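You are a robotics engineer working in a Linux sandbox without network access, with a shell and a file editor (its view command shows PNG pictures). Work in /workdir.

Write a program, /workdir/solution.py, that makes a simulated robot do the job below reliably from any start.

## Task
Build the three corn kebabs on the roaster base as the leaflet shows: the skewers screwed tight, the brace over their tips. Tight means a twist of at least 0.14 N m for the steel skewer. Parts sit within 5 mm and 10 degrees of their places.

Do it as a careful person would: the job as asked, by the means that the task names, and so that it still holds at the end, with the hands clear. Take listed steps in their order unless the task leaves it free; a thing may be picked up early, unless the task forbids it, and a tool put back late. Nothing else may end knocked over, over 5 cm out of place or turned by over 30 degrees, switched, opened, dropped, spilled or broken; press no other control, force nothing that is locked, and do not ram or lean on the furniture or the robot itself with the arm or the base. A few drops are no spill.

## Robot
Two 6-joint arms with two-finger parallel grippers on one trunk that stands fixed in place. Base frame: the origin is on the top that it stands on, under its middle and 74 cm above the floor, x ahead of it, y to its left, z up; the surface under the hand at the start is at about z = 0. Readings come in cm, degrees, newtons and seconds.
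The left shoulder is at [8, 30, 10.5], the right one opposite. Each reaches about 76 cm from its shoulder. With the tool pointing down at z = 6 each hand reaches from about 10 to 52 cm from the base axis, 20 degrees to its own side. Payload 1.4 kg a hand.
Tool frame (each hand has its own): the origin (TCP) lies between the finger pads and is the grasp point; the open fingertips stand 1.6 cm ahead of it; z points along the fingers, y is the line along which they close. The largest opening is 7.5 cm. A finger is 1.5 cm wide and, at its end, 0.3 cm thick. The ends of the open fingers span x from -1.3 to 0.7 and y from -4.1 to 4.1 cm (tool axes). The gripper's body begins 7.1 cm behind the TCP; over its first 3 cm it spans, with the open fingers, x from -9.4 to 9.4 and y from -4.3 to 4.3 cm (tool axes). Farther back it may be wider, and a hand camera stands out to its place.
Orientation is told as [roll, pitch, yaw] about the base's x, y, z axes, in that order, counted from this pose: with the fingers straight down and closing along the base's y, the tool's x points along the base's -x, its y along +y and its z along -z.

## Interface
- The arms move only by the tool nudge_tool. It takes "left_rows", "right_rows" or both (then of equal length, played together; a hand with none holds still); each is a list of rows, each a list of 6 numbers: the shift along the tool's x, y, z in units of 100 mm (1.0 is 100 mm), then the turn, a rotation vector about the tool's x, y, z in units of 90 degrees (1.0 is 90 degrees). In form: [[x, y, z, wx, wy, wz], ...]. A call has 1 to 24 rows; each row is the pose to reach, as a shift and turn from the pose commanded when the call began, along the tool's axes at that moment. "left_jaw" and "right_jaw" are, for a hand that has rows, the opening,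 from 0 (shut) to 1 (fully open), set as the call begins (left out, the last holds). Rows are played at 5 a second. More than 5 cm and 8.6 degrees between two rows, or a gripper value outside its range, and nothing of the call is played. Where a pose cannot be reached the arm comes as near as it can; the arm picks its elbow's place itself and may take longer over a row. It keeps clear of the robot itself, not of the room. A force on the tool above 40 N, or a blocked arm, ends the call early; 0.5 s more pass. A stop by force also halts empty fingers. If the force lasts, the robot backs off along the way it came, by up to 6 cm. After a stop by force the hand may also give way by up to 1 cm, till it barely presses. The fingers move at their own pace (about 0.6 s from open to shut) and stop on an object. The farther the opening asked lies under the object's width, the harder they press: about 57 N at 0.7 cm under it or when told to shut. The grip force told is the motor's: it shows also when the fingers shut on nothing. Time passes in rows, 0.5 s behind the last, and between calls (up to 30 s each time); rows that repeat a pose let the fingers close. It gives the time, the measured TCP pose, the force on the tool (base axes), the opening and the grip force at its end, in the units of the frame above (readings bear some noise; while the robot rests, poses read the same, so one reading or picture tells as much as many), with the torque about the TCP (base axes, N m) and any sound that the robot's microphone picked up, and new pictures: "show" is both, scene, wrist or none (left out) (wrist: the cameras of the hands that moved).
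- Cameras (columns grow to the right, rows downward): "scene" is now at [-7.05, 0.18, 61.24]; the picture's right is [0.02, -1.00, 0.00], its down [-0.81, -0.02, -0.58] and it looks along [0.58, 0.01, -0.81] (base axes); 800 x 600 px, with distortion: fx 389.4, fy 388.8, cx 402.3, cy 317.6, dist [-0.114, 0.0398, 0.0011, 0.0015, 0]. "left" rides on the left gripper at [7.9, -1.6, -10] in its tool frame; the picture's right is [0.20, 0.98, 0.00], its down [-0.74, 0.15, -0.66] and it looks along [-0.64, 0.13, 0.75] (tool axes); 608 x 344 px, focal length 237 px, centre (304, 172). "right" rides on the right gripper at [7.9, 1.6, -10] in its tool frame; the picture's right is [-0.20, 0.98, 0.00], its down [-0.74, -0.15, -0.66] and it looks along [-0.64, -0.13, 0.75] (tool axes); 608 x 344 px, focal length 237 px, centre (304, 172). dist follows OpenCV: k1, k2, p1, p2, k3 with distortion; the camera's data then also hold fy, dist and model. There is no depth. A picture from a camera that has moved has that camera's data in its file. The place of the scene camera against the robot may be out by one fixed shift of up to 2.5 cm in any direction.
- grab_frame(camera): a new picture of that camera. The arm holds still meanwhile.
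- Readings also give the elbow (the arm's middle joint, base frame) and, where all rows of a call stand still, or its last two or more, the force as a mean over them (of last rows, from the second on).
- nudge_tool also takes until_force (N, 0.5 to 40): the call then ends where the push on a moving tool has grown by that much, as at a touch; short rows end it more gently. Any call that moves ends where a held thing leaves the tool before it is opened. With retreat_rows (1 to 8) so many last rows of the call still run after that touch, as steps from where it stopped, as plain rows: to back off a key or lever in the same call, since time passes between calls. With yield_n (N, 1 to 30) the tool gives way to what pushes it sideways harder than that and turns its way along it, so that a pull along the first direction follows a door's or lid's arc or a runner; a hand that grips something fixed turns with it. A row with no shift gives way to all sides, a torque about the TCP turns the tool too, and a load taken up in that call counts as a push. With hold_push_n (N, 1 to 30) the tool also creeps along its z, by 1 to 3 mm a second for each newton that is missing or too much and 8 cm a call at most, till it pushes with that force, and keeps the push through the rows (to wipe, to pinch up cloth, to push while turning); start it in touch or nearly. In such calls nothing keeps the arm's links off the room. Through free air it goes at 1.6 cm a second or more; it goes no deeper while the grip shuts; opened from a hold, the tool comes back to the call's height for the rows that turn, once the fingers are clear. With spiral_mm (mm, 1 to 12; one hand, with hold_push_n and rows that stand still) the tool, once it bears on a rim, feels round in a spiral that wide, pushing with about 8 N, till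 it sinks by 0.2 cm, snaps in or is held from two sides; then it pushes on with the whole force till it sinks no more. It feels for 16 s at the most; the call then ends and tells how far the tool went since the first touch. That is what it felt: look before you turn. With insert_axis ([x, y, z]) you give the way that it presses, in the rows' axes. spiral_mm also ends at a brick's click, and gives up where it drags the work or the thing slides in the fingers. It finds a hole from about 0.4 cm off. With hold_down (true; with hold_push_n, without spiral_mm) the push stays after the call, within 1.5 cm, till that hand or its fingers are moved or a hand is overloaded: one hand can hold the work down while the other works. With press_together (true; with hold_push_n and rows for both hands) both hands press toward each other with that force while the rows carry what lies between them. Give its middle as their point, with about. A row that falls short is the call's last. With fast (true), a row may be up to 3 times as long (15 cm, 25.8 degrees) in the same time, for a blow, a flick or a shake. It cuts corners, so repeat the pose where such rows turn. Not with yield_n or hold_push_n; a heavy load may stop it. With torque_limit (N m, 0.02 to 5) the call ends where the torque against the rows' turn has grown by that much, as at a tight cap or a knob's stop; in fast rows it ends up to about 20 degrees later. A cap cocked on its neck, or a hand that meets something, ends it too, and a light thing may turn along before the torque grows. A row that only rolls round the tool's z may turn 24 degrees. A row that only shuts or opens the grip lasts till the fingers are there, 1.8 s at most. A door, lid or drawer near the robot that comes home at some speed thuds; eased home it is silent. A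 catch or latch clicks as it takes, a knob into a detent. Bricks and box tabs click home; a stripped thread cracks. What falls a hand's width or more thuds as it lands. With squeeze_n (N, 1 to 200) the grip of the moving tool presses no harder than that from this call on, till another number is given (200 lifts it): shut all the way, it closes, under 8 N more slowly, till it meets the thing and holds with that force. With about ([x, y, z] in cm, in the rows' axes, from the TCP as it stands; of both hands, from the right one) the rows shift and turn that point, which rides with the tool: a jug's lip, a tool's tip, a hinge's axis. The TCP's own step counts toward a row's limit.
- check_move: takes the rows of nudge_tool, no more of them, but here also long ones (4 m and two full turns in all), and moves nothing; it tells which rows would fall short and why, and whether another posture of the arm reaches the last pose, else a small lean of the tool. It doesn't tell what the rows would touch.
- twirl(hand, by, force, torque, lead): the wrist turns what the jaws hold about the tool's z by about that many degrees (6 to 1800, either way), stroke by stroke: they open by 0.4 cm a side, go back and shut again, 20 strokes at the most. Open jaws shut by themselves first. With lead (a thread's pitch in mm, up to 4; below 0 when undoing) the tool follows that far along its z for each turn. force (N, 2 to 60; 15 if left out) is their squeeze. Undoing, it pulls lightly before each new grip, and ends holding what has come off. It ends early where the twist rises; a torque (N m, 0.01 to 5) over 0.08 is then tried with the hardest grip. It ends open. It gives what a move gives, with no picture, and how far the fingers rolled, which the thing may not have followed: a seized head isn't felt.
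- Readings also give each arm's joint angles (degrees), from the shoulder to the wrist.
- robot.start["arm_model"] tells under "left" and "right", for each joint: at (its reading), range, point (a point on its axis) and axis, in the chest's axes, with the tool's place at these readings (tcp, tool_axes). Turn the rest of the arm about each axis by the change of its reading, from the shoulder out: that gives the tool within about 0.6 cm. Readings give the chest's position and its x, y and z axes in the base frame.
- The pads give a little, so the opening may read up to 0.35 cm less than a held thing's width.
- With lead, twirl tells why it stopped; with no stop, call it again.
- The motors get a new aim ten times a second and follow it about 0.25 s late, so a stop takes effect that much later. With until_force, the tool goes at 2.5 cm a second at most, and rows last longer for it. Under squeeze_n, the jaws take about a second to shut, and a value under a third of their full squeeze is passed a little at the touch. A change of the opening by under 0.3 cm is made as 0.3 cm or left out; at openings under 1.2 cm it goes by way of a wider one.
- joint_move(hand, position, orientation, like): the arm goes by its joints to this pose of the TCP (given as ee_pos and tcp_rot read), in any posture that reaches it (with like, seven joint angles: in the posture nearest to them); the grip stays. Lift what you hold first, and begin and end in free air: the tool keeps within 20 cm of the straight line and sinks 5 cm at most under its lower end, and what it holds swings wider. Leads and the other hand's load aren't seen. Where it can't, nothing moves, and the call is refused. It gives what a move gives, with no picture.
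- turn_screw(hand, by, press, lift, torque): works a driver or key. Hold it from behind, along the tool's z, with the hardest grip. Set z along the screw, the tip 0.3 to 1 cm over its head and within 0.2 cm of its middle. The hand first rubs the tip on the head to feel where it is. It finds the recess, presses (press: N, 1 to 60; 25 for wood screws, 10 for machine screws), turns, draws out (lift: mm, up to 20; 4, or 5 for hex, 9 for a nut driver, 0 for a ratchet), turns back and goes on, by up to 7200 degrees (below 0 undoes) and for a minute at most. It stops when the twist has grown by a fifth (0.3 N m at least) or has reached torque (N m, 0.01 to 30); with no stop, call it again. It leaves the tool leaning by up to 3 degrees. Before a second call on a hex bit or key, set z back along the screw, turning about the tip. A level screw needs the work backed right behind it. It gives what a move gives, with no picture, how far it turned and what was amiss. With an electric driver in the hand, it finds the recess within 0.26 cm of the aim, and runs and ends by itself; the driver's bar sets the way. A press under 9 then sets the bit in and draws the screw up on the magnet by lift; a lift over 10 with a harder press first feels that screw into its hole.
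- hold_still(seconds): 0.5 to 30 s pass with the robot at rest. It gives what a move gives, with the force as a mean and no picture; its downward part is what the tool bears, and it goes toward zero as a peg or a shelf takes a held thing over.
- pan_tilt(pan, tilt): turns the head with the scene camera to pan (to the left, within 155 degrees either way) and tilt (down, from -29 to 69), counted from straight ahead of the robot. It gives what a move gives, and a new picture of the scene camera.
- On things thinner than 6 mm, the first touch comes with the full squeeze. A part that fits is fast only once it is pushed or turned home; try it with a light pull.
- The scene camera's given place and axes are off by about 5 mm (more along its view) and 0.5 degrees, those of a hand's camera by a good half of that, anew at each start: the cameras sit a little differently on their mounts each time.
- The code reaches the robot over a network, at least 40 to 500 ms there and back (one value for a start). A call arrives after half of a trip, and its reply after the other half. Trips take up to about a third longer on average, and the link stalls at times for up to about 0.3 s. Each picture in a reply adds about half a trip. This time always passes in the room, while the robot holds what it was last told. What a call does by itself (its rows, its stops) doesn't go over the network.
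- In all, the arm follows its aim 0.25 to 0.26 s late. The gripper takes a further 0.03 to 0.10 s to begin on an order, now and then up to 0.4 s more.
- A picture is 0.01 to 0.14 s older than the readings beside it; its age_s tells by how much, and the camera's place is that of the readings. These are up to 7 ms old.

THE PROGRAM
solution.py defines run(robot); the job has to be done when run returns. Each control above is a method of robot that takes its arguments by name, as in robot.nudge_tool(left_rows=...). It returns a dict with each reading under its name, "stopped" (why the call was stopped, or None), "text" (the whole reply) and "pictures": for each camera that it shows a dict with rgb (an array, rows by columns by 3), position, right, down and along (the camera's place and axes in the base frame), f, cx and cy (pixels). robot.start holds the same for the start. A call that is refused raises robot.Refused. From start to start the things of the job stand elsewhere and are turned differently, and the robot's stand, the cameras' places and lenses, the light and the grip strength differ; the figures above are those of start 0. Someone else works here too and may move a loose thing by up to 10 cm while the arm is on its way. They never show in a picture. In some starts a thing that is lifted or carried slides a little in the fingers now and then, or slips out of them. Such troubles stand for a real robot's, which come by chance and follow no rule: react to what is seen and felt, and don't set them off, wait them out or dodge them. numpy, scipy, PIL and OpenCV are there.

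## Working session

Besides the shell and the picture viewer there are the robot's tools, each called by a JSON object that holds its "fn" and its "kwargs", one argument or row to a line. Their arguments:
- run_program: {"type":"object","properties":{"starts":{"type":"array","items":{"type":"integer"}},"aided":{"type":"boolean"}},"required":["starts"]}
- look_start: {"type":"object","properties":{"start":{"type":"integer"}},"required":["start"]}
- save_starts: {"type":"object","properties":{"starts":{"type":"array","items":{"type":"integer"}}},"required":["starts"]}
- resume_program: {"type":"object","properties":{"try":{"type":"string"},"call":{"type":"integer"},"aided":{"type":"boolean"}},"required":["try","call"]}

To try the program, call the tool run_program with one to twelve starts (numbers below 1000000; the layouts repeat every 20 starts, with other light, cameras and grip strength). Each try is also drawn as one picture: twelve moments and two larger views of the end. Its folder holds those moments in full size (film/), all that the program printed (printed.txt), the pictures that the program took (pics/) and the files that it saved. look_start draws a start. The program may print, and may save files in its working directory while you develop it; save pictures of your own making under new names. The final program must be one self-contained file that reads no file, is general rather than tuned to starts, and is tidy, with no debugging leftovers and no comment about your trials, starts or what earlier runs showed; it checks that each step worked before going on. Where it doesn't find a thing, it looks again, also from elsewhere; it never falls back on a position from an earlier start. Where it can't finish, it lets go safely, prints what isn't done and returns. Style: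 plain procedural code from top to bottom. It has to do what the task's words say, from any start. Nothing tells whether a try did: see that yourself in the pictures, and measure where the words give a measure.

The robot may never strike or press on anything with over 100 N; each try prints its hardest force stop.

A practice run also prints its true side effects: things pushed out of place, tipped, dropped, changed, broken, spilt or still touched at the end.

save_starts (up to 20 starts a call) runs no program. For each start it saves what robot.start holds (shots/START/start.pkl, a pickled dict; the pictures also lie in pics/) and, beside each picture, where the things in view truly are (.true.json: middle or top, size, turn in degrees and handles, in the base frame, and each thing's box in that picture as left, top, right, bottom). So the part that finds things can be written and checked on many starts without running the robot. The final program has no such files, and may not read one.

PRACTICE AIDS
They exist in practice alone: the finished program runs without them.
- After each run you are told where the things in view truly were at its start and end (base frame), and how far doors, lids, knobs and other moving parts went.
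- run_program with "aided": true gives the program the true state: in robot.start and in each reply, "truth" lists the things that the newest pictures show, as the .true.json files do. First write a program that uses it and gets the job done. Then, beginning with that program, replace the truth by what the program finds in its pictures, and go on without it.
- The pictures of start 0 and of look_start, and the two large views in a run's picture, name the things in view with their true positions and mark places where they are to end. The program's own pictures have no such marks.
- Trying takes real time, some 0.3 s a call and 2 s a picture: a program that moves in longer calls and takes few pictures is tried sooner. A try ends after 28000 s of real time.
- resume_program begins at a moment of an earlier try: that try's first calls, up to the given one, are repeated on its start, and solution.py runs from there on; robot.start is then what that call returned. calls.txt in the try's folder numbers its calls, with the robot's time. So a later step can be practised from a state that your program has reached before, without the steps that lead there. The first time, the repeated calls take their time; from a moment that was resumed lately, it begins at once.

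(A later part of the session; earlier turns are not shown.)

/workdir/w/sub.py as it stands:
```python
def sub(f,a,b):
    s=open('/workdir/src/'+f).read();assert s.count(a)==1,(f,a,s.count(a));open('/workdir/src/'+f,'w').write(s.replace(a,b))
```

```bash
cd /workdir && cat src/i_plan.py src/g_room.py src/d_move.py
```

```text
# ---------------------------------------------------------------- planning grasps
# A grasp is the tool's pose in the axes of the part. A site is where a part is to go on.

PAD = np.array([-0.15, 0, 0.8])  # the point of the finger pads through which a part's axis runs
WIDTHS = {"skewer": 2 * ROD, "brace": 2 * KNOB_RADIUS, **{kind: 2 * radius + 0.1 for kind, (radius, _) in ROUNDS.items()}}
PLAY = 1.6  # how much wider than a part the fingers open round it
LIFT = 2.8  # how far a part is lifted before it is carried off
HOVER = 1.3  # how far above its site a part is lined up


def grasp_at(height, pitch, spin=0.0):
    axes = tool_axes(spin, pitch)
    return height * UP - axes @ PAD, axes


def grasp_heights(kind, pitch):
    """Rounds are held as low as the fingertips allow, skewers as low as leaves the hand clear of tip and ground.
    Fingers that come from the side may take a skewer anywhere, best by its nut."""
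    cosine, sine = np.cos(np.radians(pitch)), abs(np.sin(np.radians(pitch)))
    if kind in ROUNDS:
        return [0.8 * cosine + 1.05 * sine + 0.25]
    if kind == "brace":
        return [3.3]
    return [NUT_HEIGHT / 2, 3.5, 5, 7] if abs(pitch) > 70 else [min(4.3 + 0.2 * max(44 - abs(pitch), 0, abs(pitch) - 57), 8)]


def girth(kind, grasp):
    """How wide a part is between the pads."""
    return 2 * NUT_RADIUS if kind == "skewer" and (grasp[0] + grasp[1] @ PAD)[2] < NUT_HEIGHT else WIDTHS[kind]


def posture(hand, point, axes, grasp):
    """The joint angles at which a part in this grasp has this pose."""
    return joints_for(hand, point + axes @ grasp[0], axes @ grasp[1])


def ease(q):
    """How comfortable a posture is."""
    return min(joint_room(q), 15) / 30 - abs(q[5]) / 200 - abs(q[4]) / 200


def way_in(hand, q, width, room):
    """A posture a little way off, from which the open hand has a straight way to this one."""
    point, axes = true_pose(hand, q)
    back = unit(axes[:, 0] * [1, 1, 0])
    for up, aside in ((4.5, 0), (4, 3), (4, -3), (8.5, 0), (1.5, 5), (3, -7), (1.5, -7), (6, -5), (6, 5)):
        path = line(hand, (point, axes), (point + up * UP + aside * back, axes))
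        if (joint_room(path[-1]) > 2 and min(clearance(hand, path[-1], w, room) for w in (0, width)) > 0.7
                and all(clearance(hand, q, width, room) > 0 for q in path)):
            return path[-1]
    return None


def picks(hand, part, pitch):
    """Yields ways to take hold of a part with the fingers at this pitch to its axis, best first."""
    room, others, options = obstacles(hand), obstacles(hand, part), []
    places = [part.x]
    if part.kind in ROUNDS and lies(part.x):
        places.append(place_of(part.x[:3] + axis_of(part.x) * ROUNDS[part.kind][1], axes_of(part.x) @ about(0, 180)))
    for x, height, spin in product(places, grasp_heights(part.kind, pitch), range(0, 360, 10)):
        point, axes = grasp_at(height, pitch, spin)
        for higher, play in ((0, PLAY), (0, 1.0), (0.35, 1.0)) + ((0.55, 1.0),) * (part.kind == "skewer"):
            grasp = point + higher * axes_of(x)[2], axes
            q, width = posture(hand, x[:3], axes_of(x), grasp), girth(part.kind, grasp) + play
            if joint_room(q) > 3 and all(distance(q, bad) > 2.5 for bad in S.failed) and clearance(hand, q, width, room) > 0:
                lifted = posture(hand, x[:3] + UP, axes_of(x), grasp)
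                score = min(clearance(hand, lifted, width, others), 1) + min(off_body(hand, q), 7) / 5
                score += ease(q) + play / 2 - higher - height / 4
                options.append(SimpleNamespace(hand=hand, part=part, x=x, grasp=grasp, q=q, width=width, score=score))
                break
    for option in sorted(options, key=lambda option: -option.score):
        lifted = posture(hand, option.x[:3] + LIFT * UP, axes_of(option.x), option.grasp)
        if clearance(hand, lifted, 0, others) > 0:
            option.entry = way_in(hand, option.q, option.width, room)
            if option.entry is not None and allowed_loosely(hand, [*np.linspace(option.entry, option.q, 4), lifted]):
                yield option


def plan_mount(hand, kind, grasp, site, ahead=False):
    """The part's axes with which it best goes down onto a site, and how low it gets; or None.
    Ahead of the pick any such axes will do, but they must leave room to spare."""
    room, width, best = obstacles(hand), WIDTHS[kind] + 1.2, None
    heights = np.linspace(site.top[2] + HOVER, site.seat, int(2 * (site.top[2] + HOVER - site.seat)) + 2)
    for yaw in site.yaws:
        path, gaps = [posture(hand, np.r_[site.top[:2], heights[0]], about(2, yaw), grasp)], []
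        while joint_room(path[-1]) > (5 if ahead else 2.5) and len(gaps) < len(heights):
            gaps.append(clearance(hand, path[-1], width, room))
            if gaps[-1] < (0.05 if ahead else -0.1):
                gaps.pop()
                break
            path.append(posture(hand, np.r_[site.top[:2], heights[min(len(gaps), len(heights) - 1)]], about(2, yaw), grasp))
        if gaps and heights[len(gaps) - 1] <= site.seat + site.slide + 0.01:
            low = heights[len(gaps) - 1]
            score = ease(path[0]) + min(gaps[0], 2) / 2 + min(np.median(gaps), 1) - 0.4 * low
            if best is None or score > best.score:
                best = SimpleNamespace(axes=about(2, yaw), low=low, score=score)
            if ahead:
                break
    return best


def nearer_first(point):
    return sorted(HANDS, key=lambda hand: norm(point - shoulder(hand)))


def plan_direct(part, site):
    """A pick with which the part can go straight onto the site, or None."""
    pitches = (44, 40, 48, 35, 30, 25, 20) if part.kind == "skewer" else (30, 35, 25, 40, 44, 20, 50, 57, 65)
    if lies(part.x):
        pitches = (65, 58, 72) if part.kind in ROUNDS else ()
    for pitch, hand in product(pitches, nearer_first(part.x[:3])):
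        for pick in picks(hand, part, pitch):
            if plan_mount(hand, part.kind, pick.grasp, site, True):
                return pick
            if part.kind != "brace":
                break
    return None


def free_spots(part):
    """Level places with room all round, those in front of the base first."""
    points = lattice((14, 2), (44, 2), 0) + [28, 0, 0]
    room = np.vstack([obstacles(hand, part) for hand in HANDS])
    room = room[room[:, 2] - room[:, 3] < 4]
    reach = abs(PART_BALLS[part.kind][:, :2]).max() + 1.5
    for point in sorted(points, key=lambda point: norm(point - S.base[:3] + [16, 0, 0])):
        on_board = above_ground(point + np.vstack([arc(reach), np.zeros(3)]) + 0.5 * UP) < 0
        if (on_board.all() or not on_board.any()) and (cdist([point[:2]], room[:, :2]) - room[:, 3]).min() > reach + 1.5:
            yield point + BOARD * on_board[0] * UP


def plan_put(hand, part, grasp, spot):
    """Yields places at the spot where a part in this grasp can be let go, upright or on its side."""
    room, spin = obstacles(hand, part), bearing(grasp[1][:, 1]) - 90
    outward, width = bearing(spot - shoulder(hand)), girth(part.kind, grasp) + 1.2
    leans = {"skewer": (0, 96, -96), "brace": (0,)}.get(part.kind, (0, 90))
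    for lean, swing in product(leans, (0, -30, 30, -60, 60, -90, 90, -120, 120, 180)):
        axes = about(2, outward + swing) @ about(1, lean) @ about(2, -spin)
        laid = SimpleNamespace(kind=part.kind, x=place_of(spot, axes))
        laid.x[2] += spot[2] - underside(laid)
        own, path = balls_of(laid), [posture(hand, laid.x[:3] + z * UP, axes, grasp) for z in (0.1, 2, 4)]
        if (ball_gap(own, room) > 1 and (above_ground(own[:, :3]) - own[:, 3]).min() > -0.6
                and all(joint_room(q) > 3 and clearance(hand, q, width, room) > 0 for q in path) and allowed_loosely(hand, path)):
            yield laid.x


def plan_relay(part, site, pitches=None, onward=plan_direct):
    """A pick, and a place to set the part down from where there is a way onward to the site; or None."""
    if pitches is None:
        pitches = (20, 0, 35, -20, 10, -10, -30)
        if lies(part.x):
            pitches = (60, 75, 90) if part.kind in ROUNDS else (-55, 62, -50, 57, -62, 68, -68)
    options = [pick for pitch, hand in product(pitches, nearer_first(part.x[:3])) for pick in islice(picks(hand, part, pitch), 1)]
    for spot in islice(free_spots(part), 0, 90, 3) if options else ():
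        for pick in options[:4]:
            for x in islice(plan_put(pick.hand, part, pick.grasp, spot), 0, 5 if part.kind == "brace" or lies(part.x) else 1):
                was, part.x = part.x, x
                plan = onward(part, site)
                part.x = was
                if plan:
                    return pick, x
    return None


def plan_rescue(part, site):
    """A fallen skewer that cannot be stood up where it lies is first laid down at a free spot."""
    if part.kind == "skewer" and lies(part.x):
        return plan_relay(part, site, (90, -90, -75, 75, 105, -105, -120, 120, -135), plan_relay)
    return None


def plan_strokes(foot, height, pitches, width, least):
    """The hand, grasp and range of yaws with the longest clockwise stroke about a skewer; or None."""
    options = []
    for hand, pitch in product(HANDS, pitches):
        room, grasp = obstacles(hand), grasp_at(height, pitch)
        yaws = np.arange(175, -180, -5) + bearing(foot - shoulder(hand))
        path = [posture(hand, foot, about(2, yaw), grasp) for yaw in yaws]
        free = [joint_room(q) > 3 and clearance(hand, q, width + PLAY, room) > 0.15 for q in path]
        edges = np.flatnonzero(np.diff(np.r_[0, free, 0])).reshape(-1, 2)
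        for first, end in edges[edges[:, 1] - edges[:, 0] > least / 5]:
            options.append(SimpleNamespace(hand=hand, width=width, yaws=yaws[first:end], path=path[first:end]))
    for option in sorted(options, key=lambda option: -len(option.yaws)):
        for option.door in np.argsort(abs(np.arange(len(option.yaws)) - len(option.yaws) / 2)):
            option.entry = way_in(option.hand, option.path[option.door], width + PLAY, obstacles(option.hand))
            if option.entry is not None:
                return option
    return None


def site_for(kind, k):
    """Where a part goes on at stud k: the top, the seat's height and how far the part may slide to it by itself."""
    x, yaws = seat(kind, k, S.stacks[k]), range(0, 360, 10)
    top = np.r_[x[:2], S.base[2] + (STUD_TOP if kind == "skewer" else BOSS_TOP + SKEWER)]
    if kind == "skewer":
        return SimpleNamespace(top=top, seat=x[2], slide=0, yaws=yaws)
    if kind == "brace":
        return SimpleNamespace(top=top, seat=x[2] + 0.1, slide=0.7, yaws=x[5] + 120 * np.arange(3))
    return SimpleNamespace(top=top, seat=x[2] + 0.3, slide=4.2, yaws=yaws)

# ---------------------------------------------------------------- keeping clear of things

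def balls(points, radius):
    """Obstacles are balls: rows of a middle and a radius."""
    points = np.reshape(points, (-1, 3))
    return np.c_[points, np.full(len(points), radius)]


NOTHING = np.zeros((0, 4))
PART_BALLS = {
    "skewer": np.vstack([balls(0.95 * UP, 1.4), balls(np.linspace(2.4 * UP, 13.3 * UP, 22), 0.25)]),
    "brace": np.vstack([balls(np.vstack(BRACE_PLATE)[::3] - 0.15 * UP, 0.2), balls(UP, 0.9), balls(3.1 * UP, 1.3)]),
    **{kind: np.vstack([balls(arc(radius - 0.5, 0, 330, 12) + z * UP, 0.5) for z in (0.5, height - 0.5)]
                       + [balls(height / 2 * UP, height / 2)]) for kind, (radius, height) in ROUNDS.items()}}
ROBOT_BALLS = np.vstack([balls(np.linspace([6, y, 2], [6, y, 12], 4), 4.5) for y in (30, -30)]
                        + [balls(np.linspace([-1, 0, 2], [-6, 0, 60], 16), 5)])
BODY_CORNERS = np.vstack([part.points for part in BODY_PARTS])
FINGER_EDGES = np.vstack([np.linspace(part.points[:4], part.points[4:8], 6).reshape(-1, 3) for part in FINGER_PARTS])
JOINT_LEVERS = np.array([0.7, 0.7, 0.55, 0.4, 0.3, 0.2])  # cm for a degree


def balls_of(part):
    own = PART_BALLS[part.kind]
    return np.c_[part.x[:3] + own[:, :3] @ axes_of(part.x).T, own[:, 3]]


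def base_balls():
    if S.base is None:
        return NOTHING
    return np.vstack([balls(arc(9.5, 0, 354, 60) + S.base[:3] + 1.2 * UP, 0.65), balls(studs(S.base) + 0.5 * UP, 1.4)])


def obstacles(hand, *without):
    """All that this hand could hit while the other one rests, but for the given parts."""
    other = HANDS[1 - HANDS.index(hand)]
    q = stance(other, *REST)
    knots, (point, axes) = linkage(other, q)[0], true_pose(other, q)
    arm = [balls(np.linspace(knots[:-1], knots[1:], 5), 6), balls(wrist_motor(other, q), 5),
           balls(point + (BODY_CORNERS * mirror(other)) @ axes.T, 3)]
    parts = [balls_of(part) for part in S.loose + built() if not any(part is thing for thing in without)]
    return np.vstack([ROBOT_BALLS, S.fixed, base_balls()] + arm + parts)


def above_ground(points):
    """How far points are from the table, the boards and the floor of the base."""
    gaps = points[:, 2]
    if S.base is not None:
        gaps = gaps - FLOOR * (np.linalg.norm(points[:, :2] - S.base[:2], axis=1) < BASE_RADIUS)
    for x in S.boards:
        outside = abs((points - [x[0], x[1], 0]) @ about(2, x[2]))[:, :2] - x[3:5]
        gaps = np.minimum(gaps, np.maximum(outside.max(1), points[:, 2] - BOARD))
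    return gaps


def ball_gap(some, others):
    return (cdist(some[:, :3], others[:, :3]) - some[:, 3:] - others[:, 3]).min()


def hull_gap(hull, points, radii):
    return ((points @ hull.equations[:, :3].T + hull.equations[:, 3]).max(1) - radii).min()


def clearance(hand, q, width, room, load=NOTHING):
    """How much more than the least safe gap the arm and its load (balls in tool axes) keep from everything."""
    if joint_room(q) < 0.5:
        return -np.inf
    knots, (point, axes) = linkage(hand, q)[0], true_pose(hand, q)
    limbs = np.vstack([balls(np.linspace(knots[1], knots[2], 5), 4.5), balls(knots[3], 4.5), balls(wrist_motor(hand, q), 3.8)])
    cargo = np.c_[point + load[:, :3] @ axes.T, load[:, 3]]
    spheres = np.vstack([limbs, cargo])
    gaps = [ball_gap(spheres, room), (above_ground(spheres[:, :3]) - spheres[:, 3]).min()]
    near = np.vstack([room[cdist(room[:, :3], [point - 7 * axes[:, 2]])[:, 0] < 20],
                      balls(np.linspace(knots[0], knots[1], 5), 3.5)])
    local = (near[:, :3] - point) @ axes * mirror(hand)
    folded = np.c_[local[:, 0], abs(local[:, 1]) - width / 2, local[:, 2]]
    gaps += [hull_gap(part, local, near[:, 3]) - 0.5 for part in BODY_PARTS]
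    gaps += [hull_gap(part, folded, near[:, 3]) - 0.2 for part in FINGER_PARTS]
    fingers = np.vstack([(FINGER_EDGES + [0, width / 2, 0]) * [1, side, 1] for side in (1, -1)])
    gaps += [above_ground(point + fingers @ axes.T).min() - 0.15,
             above_ground(point + (BODY_CORNERS * mirror(hand)) @ axes.T).min() - 0.5]
    return min(gaps)


def off_body(hand, q):
    """How far the hand is from the robot's trunk and shoulders."""
    point, axes = forward(hand, q)
    return ball_gap(balls(point + (BODY_CORNERS * mirror(hand)) @ axes.T, 0), ROBOT_BALLS)


def allowed(hand, path):
    """Whether the robot lets the arm take these postures; it is asked about those that come near its body."""
    near = [q for q in path if off_body(hand, q) < 8.5]
    for first in range(0, len(near), 20):
        lead_in = np.linspace(S.command[hand], near[first], 4)[1:-1]
        answer = S.robot.check_move(**rows_for(hand, [*lead_in, *near[first:first + 20]]))["text"]
        if any(int(row) > len(lead_in) for row in re.findall(r"\d+", answer.split("(")[0])):
            return False
    return True


def allowed_loosely(hand, path):
    """Whether these postures are allowed even if the tool is a little off to any side."""
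    poses, shifts = [true_pose(hand, q) for q in path], arc(0.6, 0, 270, 4) - 0.2 * UP
    return allowed(hand, [joints_for(hand, point + shift, axes) for point, axes in poses for shift in shifts])


def between(start, end):
    count = int(norm((end - start) * JOINT_LEVERS) / 1.5) + 2
    return np.linspace(start, end, count + 1)[1:]


def distance(start, end):
    return norm((end - start) * JOINT_LEVERS)


def sprout(hand, tree, target):
    """A chain of the tree made longer by a random posture: close by, or high above the way to the target."""
    if S.chance.random() < 0.6:
        chain = tree[S.chance.integers(len(tree))]
        point, axes = true_pose(hand, chain[-1])
        return chain + [joints_for(hand, point + S.chance.normal(2 * UP, 3), turn(S.chance.normal(0, 10, 3)) @ axes)]
    first, last = forward(hand, tree[0][0])[0], forward(hand, target)[0]
    point = first + (last - first) * S.chance.uniform(-0.1, 0.7) + S.chance.normal(0, 4, 3)
    point[2] = S.chance.uniform(10, 28)
    q = joints_for(hand, point, tool_axes(bearing(point - shoulder(hand)) + S.chance.uniform(-50, 50), S.chance.uniform(0, 50)))
    return min(tree, key=lambda chain: distance(chain[-1], q)) + [q]


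def route(hand, start, end, width, load):
    """A short chain of postures with free ways between them; the margin may shrink only at its ends."""
    room = obstacles(hand)
    ends = [(q, clearance(hand, q, width, room, load)) for q in (start, end)]

    def free(q):
        margin = min(1.5, *(gap - 0.15 + 0.1 * distance(q, posture) for posture, gap in ends))
        return clearance(hand, q, width, room, load) > margin

    def passable(first, last):
        path = between(first, last)
        return free(last) and all(map(free, S.chance.permutation(path))) and allowed(hand, path[:-1])

    if passable(start, end):
        return [end]
    trees, found = ([[start]], [[end]]), []
    for k in range(1500):
        own, other = trees[k % 2], trees[1 - k % 2]
        chain = sprout(hand, own, other[0][0])
        if passable(*chain[-2:]):
            own.append(chain)
            partner = min(other, key=lambda rest: distance(rest[-1], chain[-1]))
            if passable(chain[-1], partner[-1]):
                found.append(partner + chain[::-1] if k % 2 else chain + partner[::-1])
        if len(found) > 2 or found and k > 100:
            break
    if not found:
        raise Trouble(f"the {hand} hand finds no free way")
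    chain = min(found, key=lambda chain: sum(map(distance, chain, chain[1:])))
    for _ in range(2):
        rest, chain = [q for a, b in zip(chain, chain[1:]) for q in ((a + b) / 2, b)], chain[:1]
        while rest:
            k = next(k for k in reversed(range(len(rest))) if k == 0 or passable(chain[-1], rest[k]))
            chain, rest = chain + [rest[k]], rest[k + 1:]
        chain.reverse()
    return chain[1:]


def load_of(part):
    """The balls of a held part in tool axes, also as they would be if it slid down in the fingers."""
    if part is None:
        return NOTHING
    own = np.vstack([PART_BALLS[part.kind], PART_BALLS[part.kind][::2] - [0, 0, 1.2, 0]])
    return np.c_[(own[:, :3] - part.grasp[0]) @ part.grasp[1], own[:, 3]]


def travel(hand, end, width=None):
    """Takes the hand, with what it holds, round all obstacles to a posture."""
    if distance(end, stance(hand, *REST)) > 1:
        rest(HANDS[1 - HANDS.index(hand)])
    for q in route(hand, S.goal[hand], end, max(opening(hand), width or 0), load_of(S.held[hand])):
        stopped = follow(hand, between(S.goal[hand], q), step=4 if S.held[hand] is None else 3, jaw=width)
        if stopped:
            raise Trouble(f"the {hand} hand was stopped on its way: {stopped}")


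def rest(hand):
    if distance(S.goal[hand], stance(hand, *REST)) > 1:
        travel(hand, stance(hand, *REST))
        anchor(hand)

# ---------------------------------------------------------------- moving

JOINT_LAG = np.array([0.15, 0.33, 0.42, 0.33, 0.3, 0.3])  # how far friction keeps a joint behind its command


class Trouble(Exception):
    """A step did not work."""


def told_pose(hand):
    axes = Rotation.from_euler("xyz", S.reply[hand + "_tcp_rot"], degrees=True).as_matrix() @ TOOL_DOWN
    return np.array(S.reply[hand + "_ee_pos"]), axes


def joints(hand):
    return inverse(hand, *told_pose(hand))


def pose(hand):
    return true_pose(hand, joints(hand))


def opening(hand):
    return S.reply[hand + "_width"]


def force(hand):
    return np.array(S.reply[hand + "_ft_force"])


def torque(hand):
    return np.array(S.reply[hand + "_wrist_torque"])


def rows_for(hand, path):
    point, axes = forward(hand, S.command[hand])
    poses = [forward(hand, q) for q in path]
    return {hand + "_rows": [np.r_[axes.T @ (p - point) / 10, turn_of(axes.T @ a) / 90].tolist() for p, a in poses]}


def play(hand, path, jaw=None, **options):
    """One call through these joint angles. Tells why it did not get to their end, if it did not."""
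    if jaw is not None:
        options[hand + "_jaw"] = float(np.clip(jaw / FULL_OPEN, 0, 1))
    try:
        S.reply = S.robot.nudge_tool(**rows_for(hand, path), **options)
    except S.robot.Refused as refusal:
        S.goal[hand] = S.command[hand]
        raise Trouble(refusal)
    short = "out of reach" in S.reply["text"] or norm(forward(hand, path[-1])[0] - told_pose(hand)[0]) > 3
    stopped = S.reply["stopped"] or ("it fell short" if short else None)
    S.command[hand] = path[-1]
    if stopped:
        S.command[hand] = S.goal[hand] = joints(hand)
    return stopped


def pace(hand, path, step):
    """A path of joint angles cut anew into rows of even length that ease in and out."""
    poses = [forward(hand, q) for q in path]
    lengths = [max(norm(b[0] - a[0]) / step, norm(turn_of(a[1].T @ b[1])) / min(7, 4 * step), abs(change).max() / 9, 1e-6)
               for a, b, change in zip(poses, poses[1:], np.diff(path, axis=0))]
    done = np.r_[0, np.cumsum(lengths)]
    weights = np.r_[0.5, np.ones(max(int(np.ceil(done[-1] - 1.25)), 0)), 0.5, 0.25] if done[-1] > 0.3 else np.ones(1)
    stops = np.cumsum(weights) / weights.sum() * done[-1]
    return np.array([np.interp(stops, done, column) for column in np.array(path).T]).T


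def follow(hand, path, step=3.5, jaw=None, **options):
    """Takes the hand along a path of joint angles that begins at its last goal, leading each joint by its lag."""
    lead, before, rows = S.command[hand] - S.goal[hand], S.goal[hand], []
    for q in pace(hand, [before] + list(path), step):
        lead = lead + (np.sign(q - before) * JOINT_LAG - lead) * np.minimum(abs(q - before) / 0.4, 1)
        rows, before = rows + [q + lead], q
    S.goal[hand] = np.array(path[-1])
    for first in range(0, len(rows), 24):
        stopped = play(hand, rows[first:first + 24], jaw, **options)
        if stopped:
            return stopped
    return None


def line(hand, start, end):
    """The joint angles along a straight way between two poses."""
    swing = turn_of(start[1].T @ end[1])
    count = int(max(norm(end[0] - start[0]) / 1.5, norm(swing) / 5)) + 1
    return [joints_for(hand, start[0] + (end[0] - start[0]) * k / count, start[1] @ turn(swing * k / count))
            for k in range(1, count + 1)]


def goal(hand):
    return true_pose(hand, S.goal[hand])


def move(hand, point, axes=None, **options):
    """Takes the tool along a straight line to a pose."""
    start = goal(hand)
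    path = line(hand, start, (np.array(point, float), start[1] if axes is None else axes))
    if min(joint_room(q) for q in path) < 0:
        raise Trouble(f"the {hand} hand does not reach {np.round(point)}")
    return follow(hand, path, **options)


def settle(hand, within, ahead=np.zeros(3)):
    """Works against the joints' friction until the point ahead of the TCP is at its goal; height counts less."""
    for _ in range(6):
        (point, axes), (wanted, wanted_axes) = pose(hand), goal(hand)
        if norm((point + axes @ ahead - wanted - wanted_axes @ ahead) * [1, 1, 0.4]) < within:
            return
        error, lag = S.goal[hand] - joints(hand), S.command[hand] - joints(hand)
        lead = np.sign(error) * np.clip(lag * np.sign(error), 0.6 * JOINT_LAG, 1.2)
        play(hand, [S.goal[hand] + np.where(abs(error) < 0.4 * JOINT_LAG, lag, lead)])


def anchor(hand):
    """Rows count from the commanded pose, which no reading tells; this sets it."""
    point, axes = forward(hand, S.goal[hand])
    angles = Rotation.from_matrix(axes @ TOOL_DOWN.T).as_euler("xyz", degrees=True)
    S.reply = S.robot.joint_move(hand=hand, position=point.tolist(), orientation=angles.tolist(),
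                                 like=list(S.reply[hand + "_joint angles"]))
    S.command[hand] = S.goal[hand]


def grip(hand, width, squeeze=200, rows=4):
    play(hand, [S.command[hand]] * rows, width, squeeze_n=squeeze)
    return opening(hand)


def look(name):
    picture = S.robot.grab_frame(camera=name)["pictures"][name]
    return make_view(name, picture, {hand: (joints(hand), opening(hand)) for hand in HANDS})


def begin(robot):
    S.robot, S.reply = robot, robot.start
    S.fault = {"left": USUAL_FAULT.copy(), "right": USUAL_FAULT.copy(), "scene": np.zeros(6)}
    S.command = {hand: joints(hand) for hand in HANDS}
    S.goal = dict(S.command)
    S.held = {hand: None for hand in HANDS}
    S.loose, S.boards, S.fixed = [], [], NOTHING
    S.base, S.stacks = None, [[], [], []]  # the kinds of the parts that are on each stud, from the bottom up
    S.failed, S.chance = [], np.random.default_rng(0)
```

```bash
cd /workdir && cat w/drop.py w/e21.py | head -80; cat w/devlog.py; cat w/tr.sh; cat w/build.py
```

```text
_travel, _mount = travel, mount
DROP = SimpleNamespace(armed=False, seen=set(), rng=None)
def travel(hand, end, width=None):
    if not DROP.armed or S.held[hand] is None:
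        return _travel(hand, end, width)
    DROP.armed, part = False, S.held[hand]
    rest(HANDS[1 - HANDS.index(hand)])
    chain = [S.goal[hand]] + route(hand, S.goal[hand], end, opening(hand), load_of(part))
    path = [q for a, b in zip(chain, chain[1:]) for q in between(a, b)]
    cut = max(1, int(len(path) * DROP.rng.uniform(0.05, 0.75)))
    follow(hand, path[:cut], step=3)
    note('DROP', part.kind, held_place(hand, part.slip))
    follow(hand, path[cut:cut + 6] or path[-1:], step=4, jaw=part.girth + 1.5)
    grip(hand, 0)
    raise Trouble('dropped')
def mount(hand, k):
    if DROP.rng is None:
        DROP.rng = np.random.default_rng(int(abs(S.base[0] * 1e4)))
        DROP.which = WHICH(DROP.rng)
    n = sum(map(len, S.stacks))
    DROP.armed = n in DROP.which and n not in DROP.seen
    DROP.seen.add(n)
    _mount(hand, k)

# ---------------------------------------------------------------- the job

def clear_hands():
    """Sets down what a hand still holds, and takes both hands to rest."""
    for hand in HANDS:
        part = S.held[hand]
        if holds(hand):
            places = (x for above in (0, 0.8) for spot in islice(free_spots(part), 60)
                      for x in plan_put(hand, part, part.grasp, spot + above * UP))
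            x = next(places, None)
            if x is None:
                raise Trouble(f"there is no place to set the {part.kind} down")
            put_down(hand, x)
        elif distance(S.goal[hand], stance(hand, *REST)) > 1:
            S.held[hand] = None
            grip(hand, opening(hand) + 1, rows=3)
            leave(hand)
        rest(hand)


def take_stock(kind, k, below):
    """Finds the base and the loose parts anew, and whether the part that was being put on is on."""
    views = survey_again()
    S.stacks[k] = below
    guess = find_base(views)
    guess = S.base if guess is None else guess
    follow_base(nearest_views(views, guess[:3] + RIM_TOP * UP, 10), guess)
    x = seat(kind, k, below)
    found = part_at(nearest_views(views, x[:3] + UP), kind, x)
    note("stock", kind, found.x - x, found.likeness, S.base)  #dev
    if found.likeness > 0.95 and norm(found.x[:3] - x[:3]) < 0.6:
        S.stacks[k] = below + [kind]
    S.loose = find_parts(views)
    note("    loose", [(part.kind, part.x) for part in S.loose])  #dev


def put_on(kind, k):
    """Puts a part on at stud k; after any trouble it looks over the table and begins again."""
    below = S.stacks[k]
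    for attempt in range(6):
        try:
            if attempt:
                clear_hands()
                take_stock(kind, k, below)
            if S.stacks[k] == below:
                mount(fetch(kind, k), k)
            if kind == "skewer":
                screw(k)
            return
        except (Trouble, S.robot.Refused) as trouble:
            note("TROUBLE", trouble, "n", S.robot.n, "t", S.reply["time"])  #dev
            last = trouble
    raise Trouble(last)



# ---------------------------------------------------------------- dev harness
import pickle, time, os, sys, traceback
np.set_printoptions(precision=2, suppress=True, linewidth=220)
NOTES = []
def note(*a):
    NOTES.append(' '.join(str(round(x, 3) if isinstance(x, float) else x) for x in a))
    if getattr(S, 'echo', 0): print(NOTES[-1])
def _pack(r):
    r = dict(r)
    r['pictures'] = {k: dict(p, rgb=cv2.imencode('.png', p['rgb'], [cv2.IMWRITE_PNG_COMPRESSION, 1])[1]) for k, p in (r.get('pictures') or {}).items()}
    return r
def _unpack(r):
    r = dict(r)
    r['pictures'] = {k: dict(p, rgb=cv2.imdecode(p['rgb'], 1)) for k, p in (r.get('pictures') or {}).items()}
    return r
def load_log(path):
    out = []
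    with open(path, 'rb') as f:
        while True:
            try: out.append(pickle.load(f))
            except EOFError: return out
def true_of(kind, x):
    T = [np.array(t['centre']) for t in S.robot.truth or [] if kind in t['name'] and ('brace' in t['name']) == (kind == 'brace')]
    c = x[:3] + axis_of(x) * (ROUNDS[kind][1] / 2 if kind in ROUNDS else 6.75)
    return 'true-est %s' % min((t - c for t in T), key=norm) if T and kind != 'brace' else ''
def show(views, shape, p):
    if not S.robot.f: return
    os.makedirs('ov', exist_ok=True)
    for name in {v.name for v in views}:
        vs = [v for v in views if v.name == name]
        im = cv2.resize(vs[0].image[..., ::-1], None, fx=2, fy=2, interpolation=cv2.INTER_CUBIC)
        for v in vs:
            P = np.vstack(shape(p, v))
            for u, ok in zip(project(v, P), shows(v, P)):
                if abs(u).max() < 2000: cv2.circle(im, (int(round(2 * u[0] + .5)), int(round(2 * u[1] + .5))), 1, (255, 0, 255) if ok else (255, 200, 0), -1)
        if name == 'scene':
            u = (project(vs[0], S.base[:3] + 8 * UP) * 2).astype(int); im = im[max(u[1] - 230, 0):u[1] + 200, max(u[0] - 250, 0):u[0] + 250]
        cv2.imwrite('ov/%04d_%s%d.jpg' % (S.robot.n, name, len(views)), im, [cv2.IMWRITE_JPEG_QUALITY, 88])
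class ReplayEnd(BaseException): pass
class Tape:
    def __init__(s, robot, replay=None, upto=0):
        s.robot, s.n, s.upto, s.alltruth = robot, 0, upto, {}
        s.old = load_log(replay) if replay else None
        s.f = open('log.pkl', 'wb') if robot else None
        s.Refused = robot.Refused if robot else KeyError
        s.start = _unpack(s.old[0][2]) if s.old else robot.start
        s.truth = s.start.get('truth')
        s.put(('start', {}, _pack(s.start)))
    def put(s, e):
        if s.f: pickle.dump(e, s.f); s.f.flush()
    def __getattr__(s, name):
        def call(**kw):
            s.n += 1
            if s.old and s.n <= s.upto:
                if s.n >= len(s.old): raise ReplayEnd()
                e = s.old[s.n]
                if e[0] != name: note('!!REPLAY MISMATCH', s.n, e[0], name); raise ReplayEnd()
                r = _unpack(e[2]); s.put(e)
            else:
                if not s.robot: raise ReplayEnd()
                r = getattr(s.robot, name)(**kw); s.put((name, kw, _pack(r)))
            if r.get('truth'):
                s.truth = r['truth']
                s.alltruth.update({(t['name'], tuple(np.round(t['centre']))): t for t in s.truth})
            if 'time' in r:
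                hs = [h for h in HANDS if h + '_rows' in kw or kw.get('hand') == h]
                extra = [l for l in r['text'].split('\n') if l and not l.startswith(('time', 'left_', 'right_', 'chest', 'head', 'left joints', 'right joints', 'stopped', 'pictures'))]
                if extra or r['stopped'] or getattr(S, 'verbose', 0):
                    note('  #%d t%.0f' % (s.n, r['time']), name, *['%s %s F%s T%s w%.2f g%.0f' % (h[0], r[h + '_ee_pos'], r[h + '_ft_force'], r[h + '_wrist_torque'], r[h + '_width'], r[h + '_gripper_force']) for h in hs], r['stopped'] or '', *extra)
            return r
        return call
_run = run
def run(robot):
    t0 = time.process_time()
    try: _run(Tape(robot, *REPLAY))
    except ReplayEnd: note('replay end')
    except Exception:
        note(traceback.format_exc()); print(traceback.format_exc()[-160:])
    finally:
        note('cpu', time.process_time() - t0)
        if robot: open('out.txt', 'w').write('\n'.join(NOTES) + '\n')
for d in /workdir/runs/$1_start*; do echo "== ${d##*_} $(grep -E '^DONE' $d/out.txt | cut -c1-60) nowayout $(grep -c 'no way out' $d/out.txt)"; grep -E "TROUBLE|BASE MOVED|Traceback|^  #" $d/out.txt | grep -v -E "torque grew|stops so far: [0-9]+$" | cut -c1-200 | head -${2:-8}; done
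# build.py final | build.py EXP.py|main [RUN CALL]
import sys,glob,re
a=sys.argv[1:]
parts=[open(f).read() for f in sorted(glob.glob('/workdir/src/[a-y]_*.py'))]
parts.append(open('/workdir/src/z_run.py' if a[0] in('final','main') else a[0]).read())
s='\n'.join(parts)
if a[0]=='final':
    s=''.join(l for l in s.splitlines(True) if '#dev' not in l)
else:
    rp=(glob.glob('/workdir/runs/%s*'%a[1])[0]+'/log.pkl',int(a[2])) if len(a)>1 else ()
    s+='\nREPLAY=%r\n'%(rp,)+open('/workdir/w/devlog.py').read()
compile(s,'solution.py','exec')
open('/workdir/solution.py','w').write(s)
```

```bash
cd /workdir && cat w/sub.py; python3 - <<'E'
exec(open('w/sub.py').read())
sub('w/devlog.py', "'stopped', 'pictures'))]", "'stopped', 'pictures', 'stops so far'))]")
E
grep -v -E "stops so far: [0-9]+$" runs/021_start12/out.txt | cut -c1-230 | head -70
```

```text
def sub(f,a,b):
    s=open('/workdir/src/'+f).read();assert s.count(a)==1,(f,a,s.count(a));open('/workdir/src/'+f,'w').write(s.replace(a,b))
calibrated 547 spots [0.2  0.44] slack [0.08 0.02 0.02 0.02 0.02 0.02]
take skewer right [ 43.97 -23.74   1.23   0.32  -0.54   0.  ] pitch 44 n 71 t 89.1
    sight skewer n 75 [-0.11  0.03  0.   -0.1  -0.24  0.  ] share 0.763 0.0 true-est [0.11 0.1  0.02]
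    width 0.42
    held skewer n 80 slip [0.01 0.02 0.16 0.19 3.29 0.  ] share 0.661 [0.65 0.65 0.62 0.62 0.63] at [ 43.62 -23.74   1.39   3.48  -0.39   0.01] true-est [-0.03  0.09 -0.13]
    held skewer n 82 slip [0.02 0.01 0.16 0.09 3.26 0.02] share 0.657 [0.62 0.66 0.64 0.64 0.66] at [ 43.18 -23.88   3.88   4.64  -0.18  -0.05] true-est [-0.03  0.1  -0.21]
mount skewer 0 [42.88 -6.84  2.2 ] low 1.221 n 82
DROP skewer [ 42.91 -20.76   4.21   4.88   1.12   7.04]
TROUBLE dropped n 85 t 134.6
put down skewer [22.   -6.    0.    0.    0.   46.21] n 86
    held skewer n 88 slip [ 0.    0.   -0.21 -0.05 25.46  0.03] share 0.325 [0.17 0.21 0.27 0.27 0.29] at [22.91 -7.25  5.33  8.77 16.63 43.34] true-est [-0.42 -1.18 -4.92]
  #90 t142 nudge_tool r [23.72, -5.34, 9.15] F[2.3, -2.2, 9.0] T[-0.21, -0.04, 0.0] w0.42 g57  right hand out of reach, approached as far as the arm can: row 9 (row 9: joint 3 at its end (1 is at the shoulder); short by 0.7 cm and
  #92 t145 nudge_tool r [19.71, -9.29, 4.12] F[0.2, -0.1, -2.4] T[0.0, -0.04, 0.01] w1.60 g0  right hand out of reach, approached as far as the arm can: row 4 (row 4: the arm would meet the robot's body; short by 1.2 cm and 0.0 de
    sight skewer n 93 [ 1.06  0.64  0.01  0.32 -0.38  0.  ] share 0.451 0.0 true-est [0.8  0.3  0.04]
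  #96 t146 nudge_tool r [21.37, -11.01, 2.92] F[0.2, 2.5, -4.6] T[0.48, -0.62, -0.37] w1.60 g0 stopped in row 3 (right hand): the force on the tool passed its limit at 58 N (the readings are from after the stop) (hand on the robot
TROUBLE the right hand was stopped on its way: stopped in row 3 (right hand): the force on the tool passed its limit at 58 N (the readings are from after the stop) (hand on the robot's body); the commanded pose is now the measured
  #97 t147 nudge_tool r [21.28, -10.9, 3.04] F[-0.5, 0.5, -1.7] T[0.19, -0.23, -0.17] w2.58 g0  stops so far: 1, the hardest at 58 N
  #98 t149 nudge_tool r [21.68, -11.37, 3.11] F[-0.2, 1.5, -1.8] T[0.18, -0.24, -0.2] w2.58 g0 stopped in row 4 (right hand): the force on the tool passed its limit at 45 N (the readings are from after the stop) (hand on the robot
  #109 t150 nudge_tool r [22.4, -12.61, 1.98] F[0.2, 1.9, -2.5] T[0.26, -0.52, -0.25] w2.58 g0 stopped in row 3 (right hand): the force on the tool passed its limit at 44 N (the readings are from after the stop) (hand on the robot
TROUBLE the right hand was stopped on its way: stopped in row 3 (right hand): the force on the tool passed its limit at 44 N (the readings are from after the stop) (hand on the robot's body); the commanded pose is now the measured
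  #110 t152 nudge_tool r [22.38, -12.61, 1.97] F[0.9, 2.4, -3.4] T[0.25, -0.39, -0.24] w3.61 g0  stops so far: 3, the hardest at 58 N
  #111 t153 nudge_tool r [22.87, -12.93, 2.42] F[-1.4, 0.4, 0.8] T[-0.01, 0.0, -0.01] w3.61 g0 stopped in row 3 (right hand): the force on the tool passed its limit at 48 N (the readings are from after the stop) (hand on the robot
  #114 t156 nudge_tool r [29.8, -33.83, 20.05] F[-1.9, 0.3, -1.6] T[0.02, -0.03, 0.04] w3.61 g0  stops so far: 4, the hardest at 58 N
  #115 t156 joint_move r [29.77, -34.13, 20.06] F[0.4, -0.1, 0.2] T[-0.03, 0.03, 0.02] w3.61 g0  stops so far: 4, the hardest at 58 N
  #117 t158 nudge_tool l [25.23, 41.9, 16.1] F[-0.1, -0.5, 0.3] T[-0.02, 0.04, 0.03] w7.49 g0  stops so far: 4, the hardest at 58 N
  #119 t160 nudge_tool l [35.37, 48.7, 19.26] F[-1.4, -1.6, -2.0] T[-0.02, -0.01, 0.01] w7.49 g0  stops so far: 4, the hardest at 58 N
  #121 t163 nudge_tool l [28.84, 38.31, 16.83] F[0.5, 0.8, -0.2] T[-0.03, 0.01, 0.01] w7.49 g0  stops so far: 4, the hardest at 58 N
  #123 t167 nudge_tool l [24.16, 33.8, 11.72] F[1.0, 1.7, 0.7] T[0.02, 0.02, 0.01] w7.49 g0  stops so far: 4, the hardest at 58 N
  #125 t169 nudge_tool l [28.64, 29.36, 14.98] F[-0.7, 0.5, -0.6] T[-0.02, 0.02, 0.01] w7.49 g0  stops so far: 4, the hardest at 58 N
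  #127 t171 nudge_tool l [39.37, 30.17, 21.2] F[-1.5, 0.0, -1.3] T[-0.01, -0.01, 0.03] w7.49 g0  stops so far: 4, the hardest at 58 N
  #129 t174 nudge_tool l [42.84, 20.88, 19.05] F[1.1, 0.9, -0.2] T[-0.03, 0.02, -0.04] w7.49 g0  stops so far: 4, the hardest at 58 N
  #131 t178 nudge_tool l [30.25, 27.55, 15.94] F[0.8, -0.6, 0.3] T[0.02, -0.02, -0.04] w7.49 g0  stops so far: 4, the hardest at 58 N
  #133 t181 nudge_tool l [45.9, 10.12, 19.89] F[1.5, -0.6, 0.4] T[0.01, 0.01, -0.01] w7.49 g0  stops so far: 4, the hardest at 58 N
  #135 t184 nudge_tool l [29.99, 17.01, 26.99] F[0.5, 1.0, -1.8] T[-0.01, 0.0, -0.07] w7.49 g0  stops so far: 4, the hardest at 58 N
  #137 t186 nudge_tool l [34.2, 2.66, 18.57] F[-0.5, 0.8, -1.0] T[0.01, 0.0, 0.01] w7.49 g0  stops so far: 4, the hardest at 58 N
  #139 t188 nudge_tool l [32.77, 7.29, 17.22] F[-1.4, 0.6, -1.2] T[-0.03, 0.02, 0.03] w7.49 g0  stops so far: 4, the hardest at 58 N
  #141 t191 nudge_tool l [27.58, 14.42, 15.55] F[1.9, -0.9, 1.5] T[-0.03, 0.0, -0.03] w7.49 g0  stops so far: 4, the hardest at 58 N
  #143 t194 nudge_tool l [17.32, 15.81, 12.71] F[1.0, -1.1, -0.4] T[-0.04, -0.07, -0.01] w7.49 g0  stops so far: 4, the hardest at 58 N
  #145 t198 nudge_tool l [29.94, 34.19, 20.12] F[0.6, -0.7, -1.3] T[-0.01, 0.0, 0.0] w7.49 g0  stops so far: 4, the hardest at 58 N
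  #146 t199 joint_move l [29.89, 34.18, 20.12] F[1.1, -0.7, 2.0] T[0.02, -0.02, -0.01] w7.49 g0  stops so far: 4, the hardest at 58 N
  #147 t201 nudge_tool r [25.34, -44.68, 15.87] F[-1.3, 1.3, -1.2] T[0.0, -0.01, 0.04] w7.49 g0  stops so far: 4, the hardest at 58 N
  #149 t202 nudge_tool r [33.93, -50.92, 20.17] F[-0.9, 0.7, -1.3] T[0.0, 0.0, -0.03] w7.49 g0  stops so far: 4, the hardest at 58 N
  #151 t205 nudge_tool r [31.86, -38.46, 17.86] F[3.1, -2.2, 1.6] T[0.04, 0.01, 0.02] w7.49 g0  stops so far: 4, the hardest at 58 N
  #153 t208 nudge_tool r [22.17, -33.26, 11.92] F[-1.2, -0.5, -1.5] T[0.04, -0.04, 0.01] w7.49 g0  stops so far: 4, the hardest at 58 N
  #155 t209 nudge_tool r [31.42, -30.57, 15.25] F[-1.0, 0.0, -1.1] T[0.01, -0.03, 0.02] w7.49 g0  stops so far: 4, the hardest at 58 N
  #157 t211 nudge_tool r [41.05, -29.42, 19.77] F[-3.3, -0.6, -2.2] T[-0.01, -0.01, -0.01] w7.49 g0  stops so far: 4, the hardest at 58 N
  #159 t213 nudge_tool r [41.4, -21.82, 20.91] F[0.8, 0.4, -0.1] T[0.01, -0.03, 0.0] w7.49 g0  stops so far: 4, the hardest at 58 N
  #161 t218 nudge_tool r [28.45, -25.6, 17.28] F[2.0, 0.2, 1.3] T[-0.05, 0.02, -0.01] w7.49 g0  stops so far: 4, the hardest at 58 N
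  #163 t220 nudge_tool r [42.96, -9.94, 20.58] F[-0.9, 0.1, -1.4] T[-0.03, 0.04, 0.0] w7.49 g0  stops so far: 4, the hardest at 58 N
  #165 t222 nudge_tool r [29.87, -14.77, 24.77] F[0.9, -0.3, -1.3] T[0.03, 0.03, 0.0] w7.49 g0  stops so far: 4, the hardest at 58 N
  #167 t224 nudge_tool r [32.25, -2.37, 20.23] F[0.6, -0.5, 0.7] T[0.0, 0.04, 0.03] w7.49 g0  stops so far: 4, the hardest at 58 N
  #169 t226 nudge_tool r [30.86, -7.82, 18.04] F[-1.2, -1.8, -0.6] T[0.02, 0.0, -0.04] w7.49 g0  stops so far: 4, the hardest at 58 N
  #171 t230 nudge_tool r [26.61, -16.98, 16.0] F[1.6, 1.0, -0.3] T[-0.02, 0.0, -0.01] w7.49 g0  stops so far: 4, the hardest at 58 N
  #173 t234 nudge_tool r [17.43, -15.15, 13.2] F[-0.4, -0.8, -1.2] T[0.01, -0.03, -0.04] w7.49 g0  stops so far: 4, the hardest at 58 N
  #175 t238 nudge_tool r [29.84, -34.08, 20.26] F[-0.3, 0.9, -0.6] T[-0.01, 0.02, -0.02] w7.49 g0  stops so far: 4, the hardest at 58 N
  #176 t239 joint_move r [29.73, -34.11, 20.2] F[-1.7, 0.1, -1.6] T[-0.03, -0.05, -0.03] w7.49 g0  stops so far: 4, the hardest at 58 N
    base [ -1.16   2.98   0.     0.     0.   -11.18] 0.062 0.448
    BASE MOVED
stock skewer [ 0.04  0.11 -0.14  0.33 -0.26  0.  ] 0.258 [ 36.52  -3.78  -0.05   0.     0.   -11.99]
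    loose [('skewer', array([23.94, -5.15, -0.15, -0.16, -0.49,  0.  ])), ('skewer', array([ 44.05, -39.39,   1.12,  -0.28,  -0.13,   0.  ])), ('skewer', array([ 43.99, -31.57,   1.2 ,  -0.16,   0.16,   0.  ])), ('brace', array([ 
take skewer right [23.94 -5.15 -0.15 -0.16 -0.49  0.  ] pitch 44 n 177 t 239.2
  #182 t253 nudge_tool r [22.58, -7.66, 16.43] F[1.1, -0.1, 0.5] T[0.0, 0.03, 0.04] w1.44 g0  stops so far: 4, the hardest at 58 N
  #183 t254 nudge_tool r [22.12, -8.16, 8.66] F[-0.1, 1.5, 0.3] T[-0.02, 0.02, -0.04] w1.44 g0  stops so far: 4, the hardest at 58 N
    sight skewer n 184 [ 0.23  0.09  0.01 -0.01 -0.75  0.  ] share 0.703 0.0 true-est [-0.24  0.1   0.2 ]
  #185 t256 nudge_tool r [23.86, -6.1, 5.15] F[0.1, 0.4, 0.7] T[0.0, 0.02, -0.03] w1.44 g0  stops so far: 4, the hardest at 58 N
  #186 t258 nudge_tool r [24.15, -5.79, 4.46] F[0.1, 0.1, 0.4] T[0.03, 0.0, -0.05] w1.44 g0  stops so far: 4, the hardest at 58 N
  #187 t258 nudge_tool r [24.17, -5.71, 4.58] F[-0.2, 0.6, -1.3] T[-0.01, -0.01, -0.02] w1.44 g0  stops so far: 4, the hardest at 58 N
  #188 t261 nudge_tool r [24.18, -5.68, 4.61] F[0.4, 0.8, 0.1] T[0.03, 0.0, -0.03] w0.38 g56  stops so far: 4, the hardest at 58 N
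    width 0.38
    held skewer n 189 slip [-0.03 -0.01  0.11 -0.66  0.39 -0.08] share 0.854 [0.84 0.84 0.84 0.84 0.84] at [24.16 -5.13 -0.03 -0.42 -0.51 -0.08] true-est [-0.21 -0.    0.08]Traceback (most recent call last):
  File "<stdin>", line 2, in <module>
  File "<string>", line 2, in sub
FileNotFoundError: [Errno 2] No such file or directory: '/workdir/src/w/devlog.py'
```

```bash
cd /workdir && grep -E "stops so far" runs/021_start12/out.txt | awk '{n=$NF; if(n!=p){print substr($0,1,260)}; p=n}' | head; ls runs/021_start12 | head -20
```

```text
  #96 t146 nudge_tool r [21.37, -11.01, 2.92] F[0.2, 2.5, -4.6] T[0.48, -0.62, -0.37] w1.60 g0 stopped in row 3 (right hand): the force on the tool passed its limit at 58 N (the readings are from after the stop) (hand on the robot's body); the commanded pose i
calls.txt
film
film.png
log.pkl
out.txt
ov
pics
printed.txt
solution.py
```

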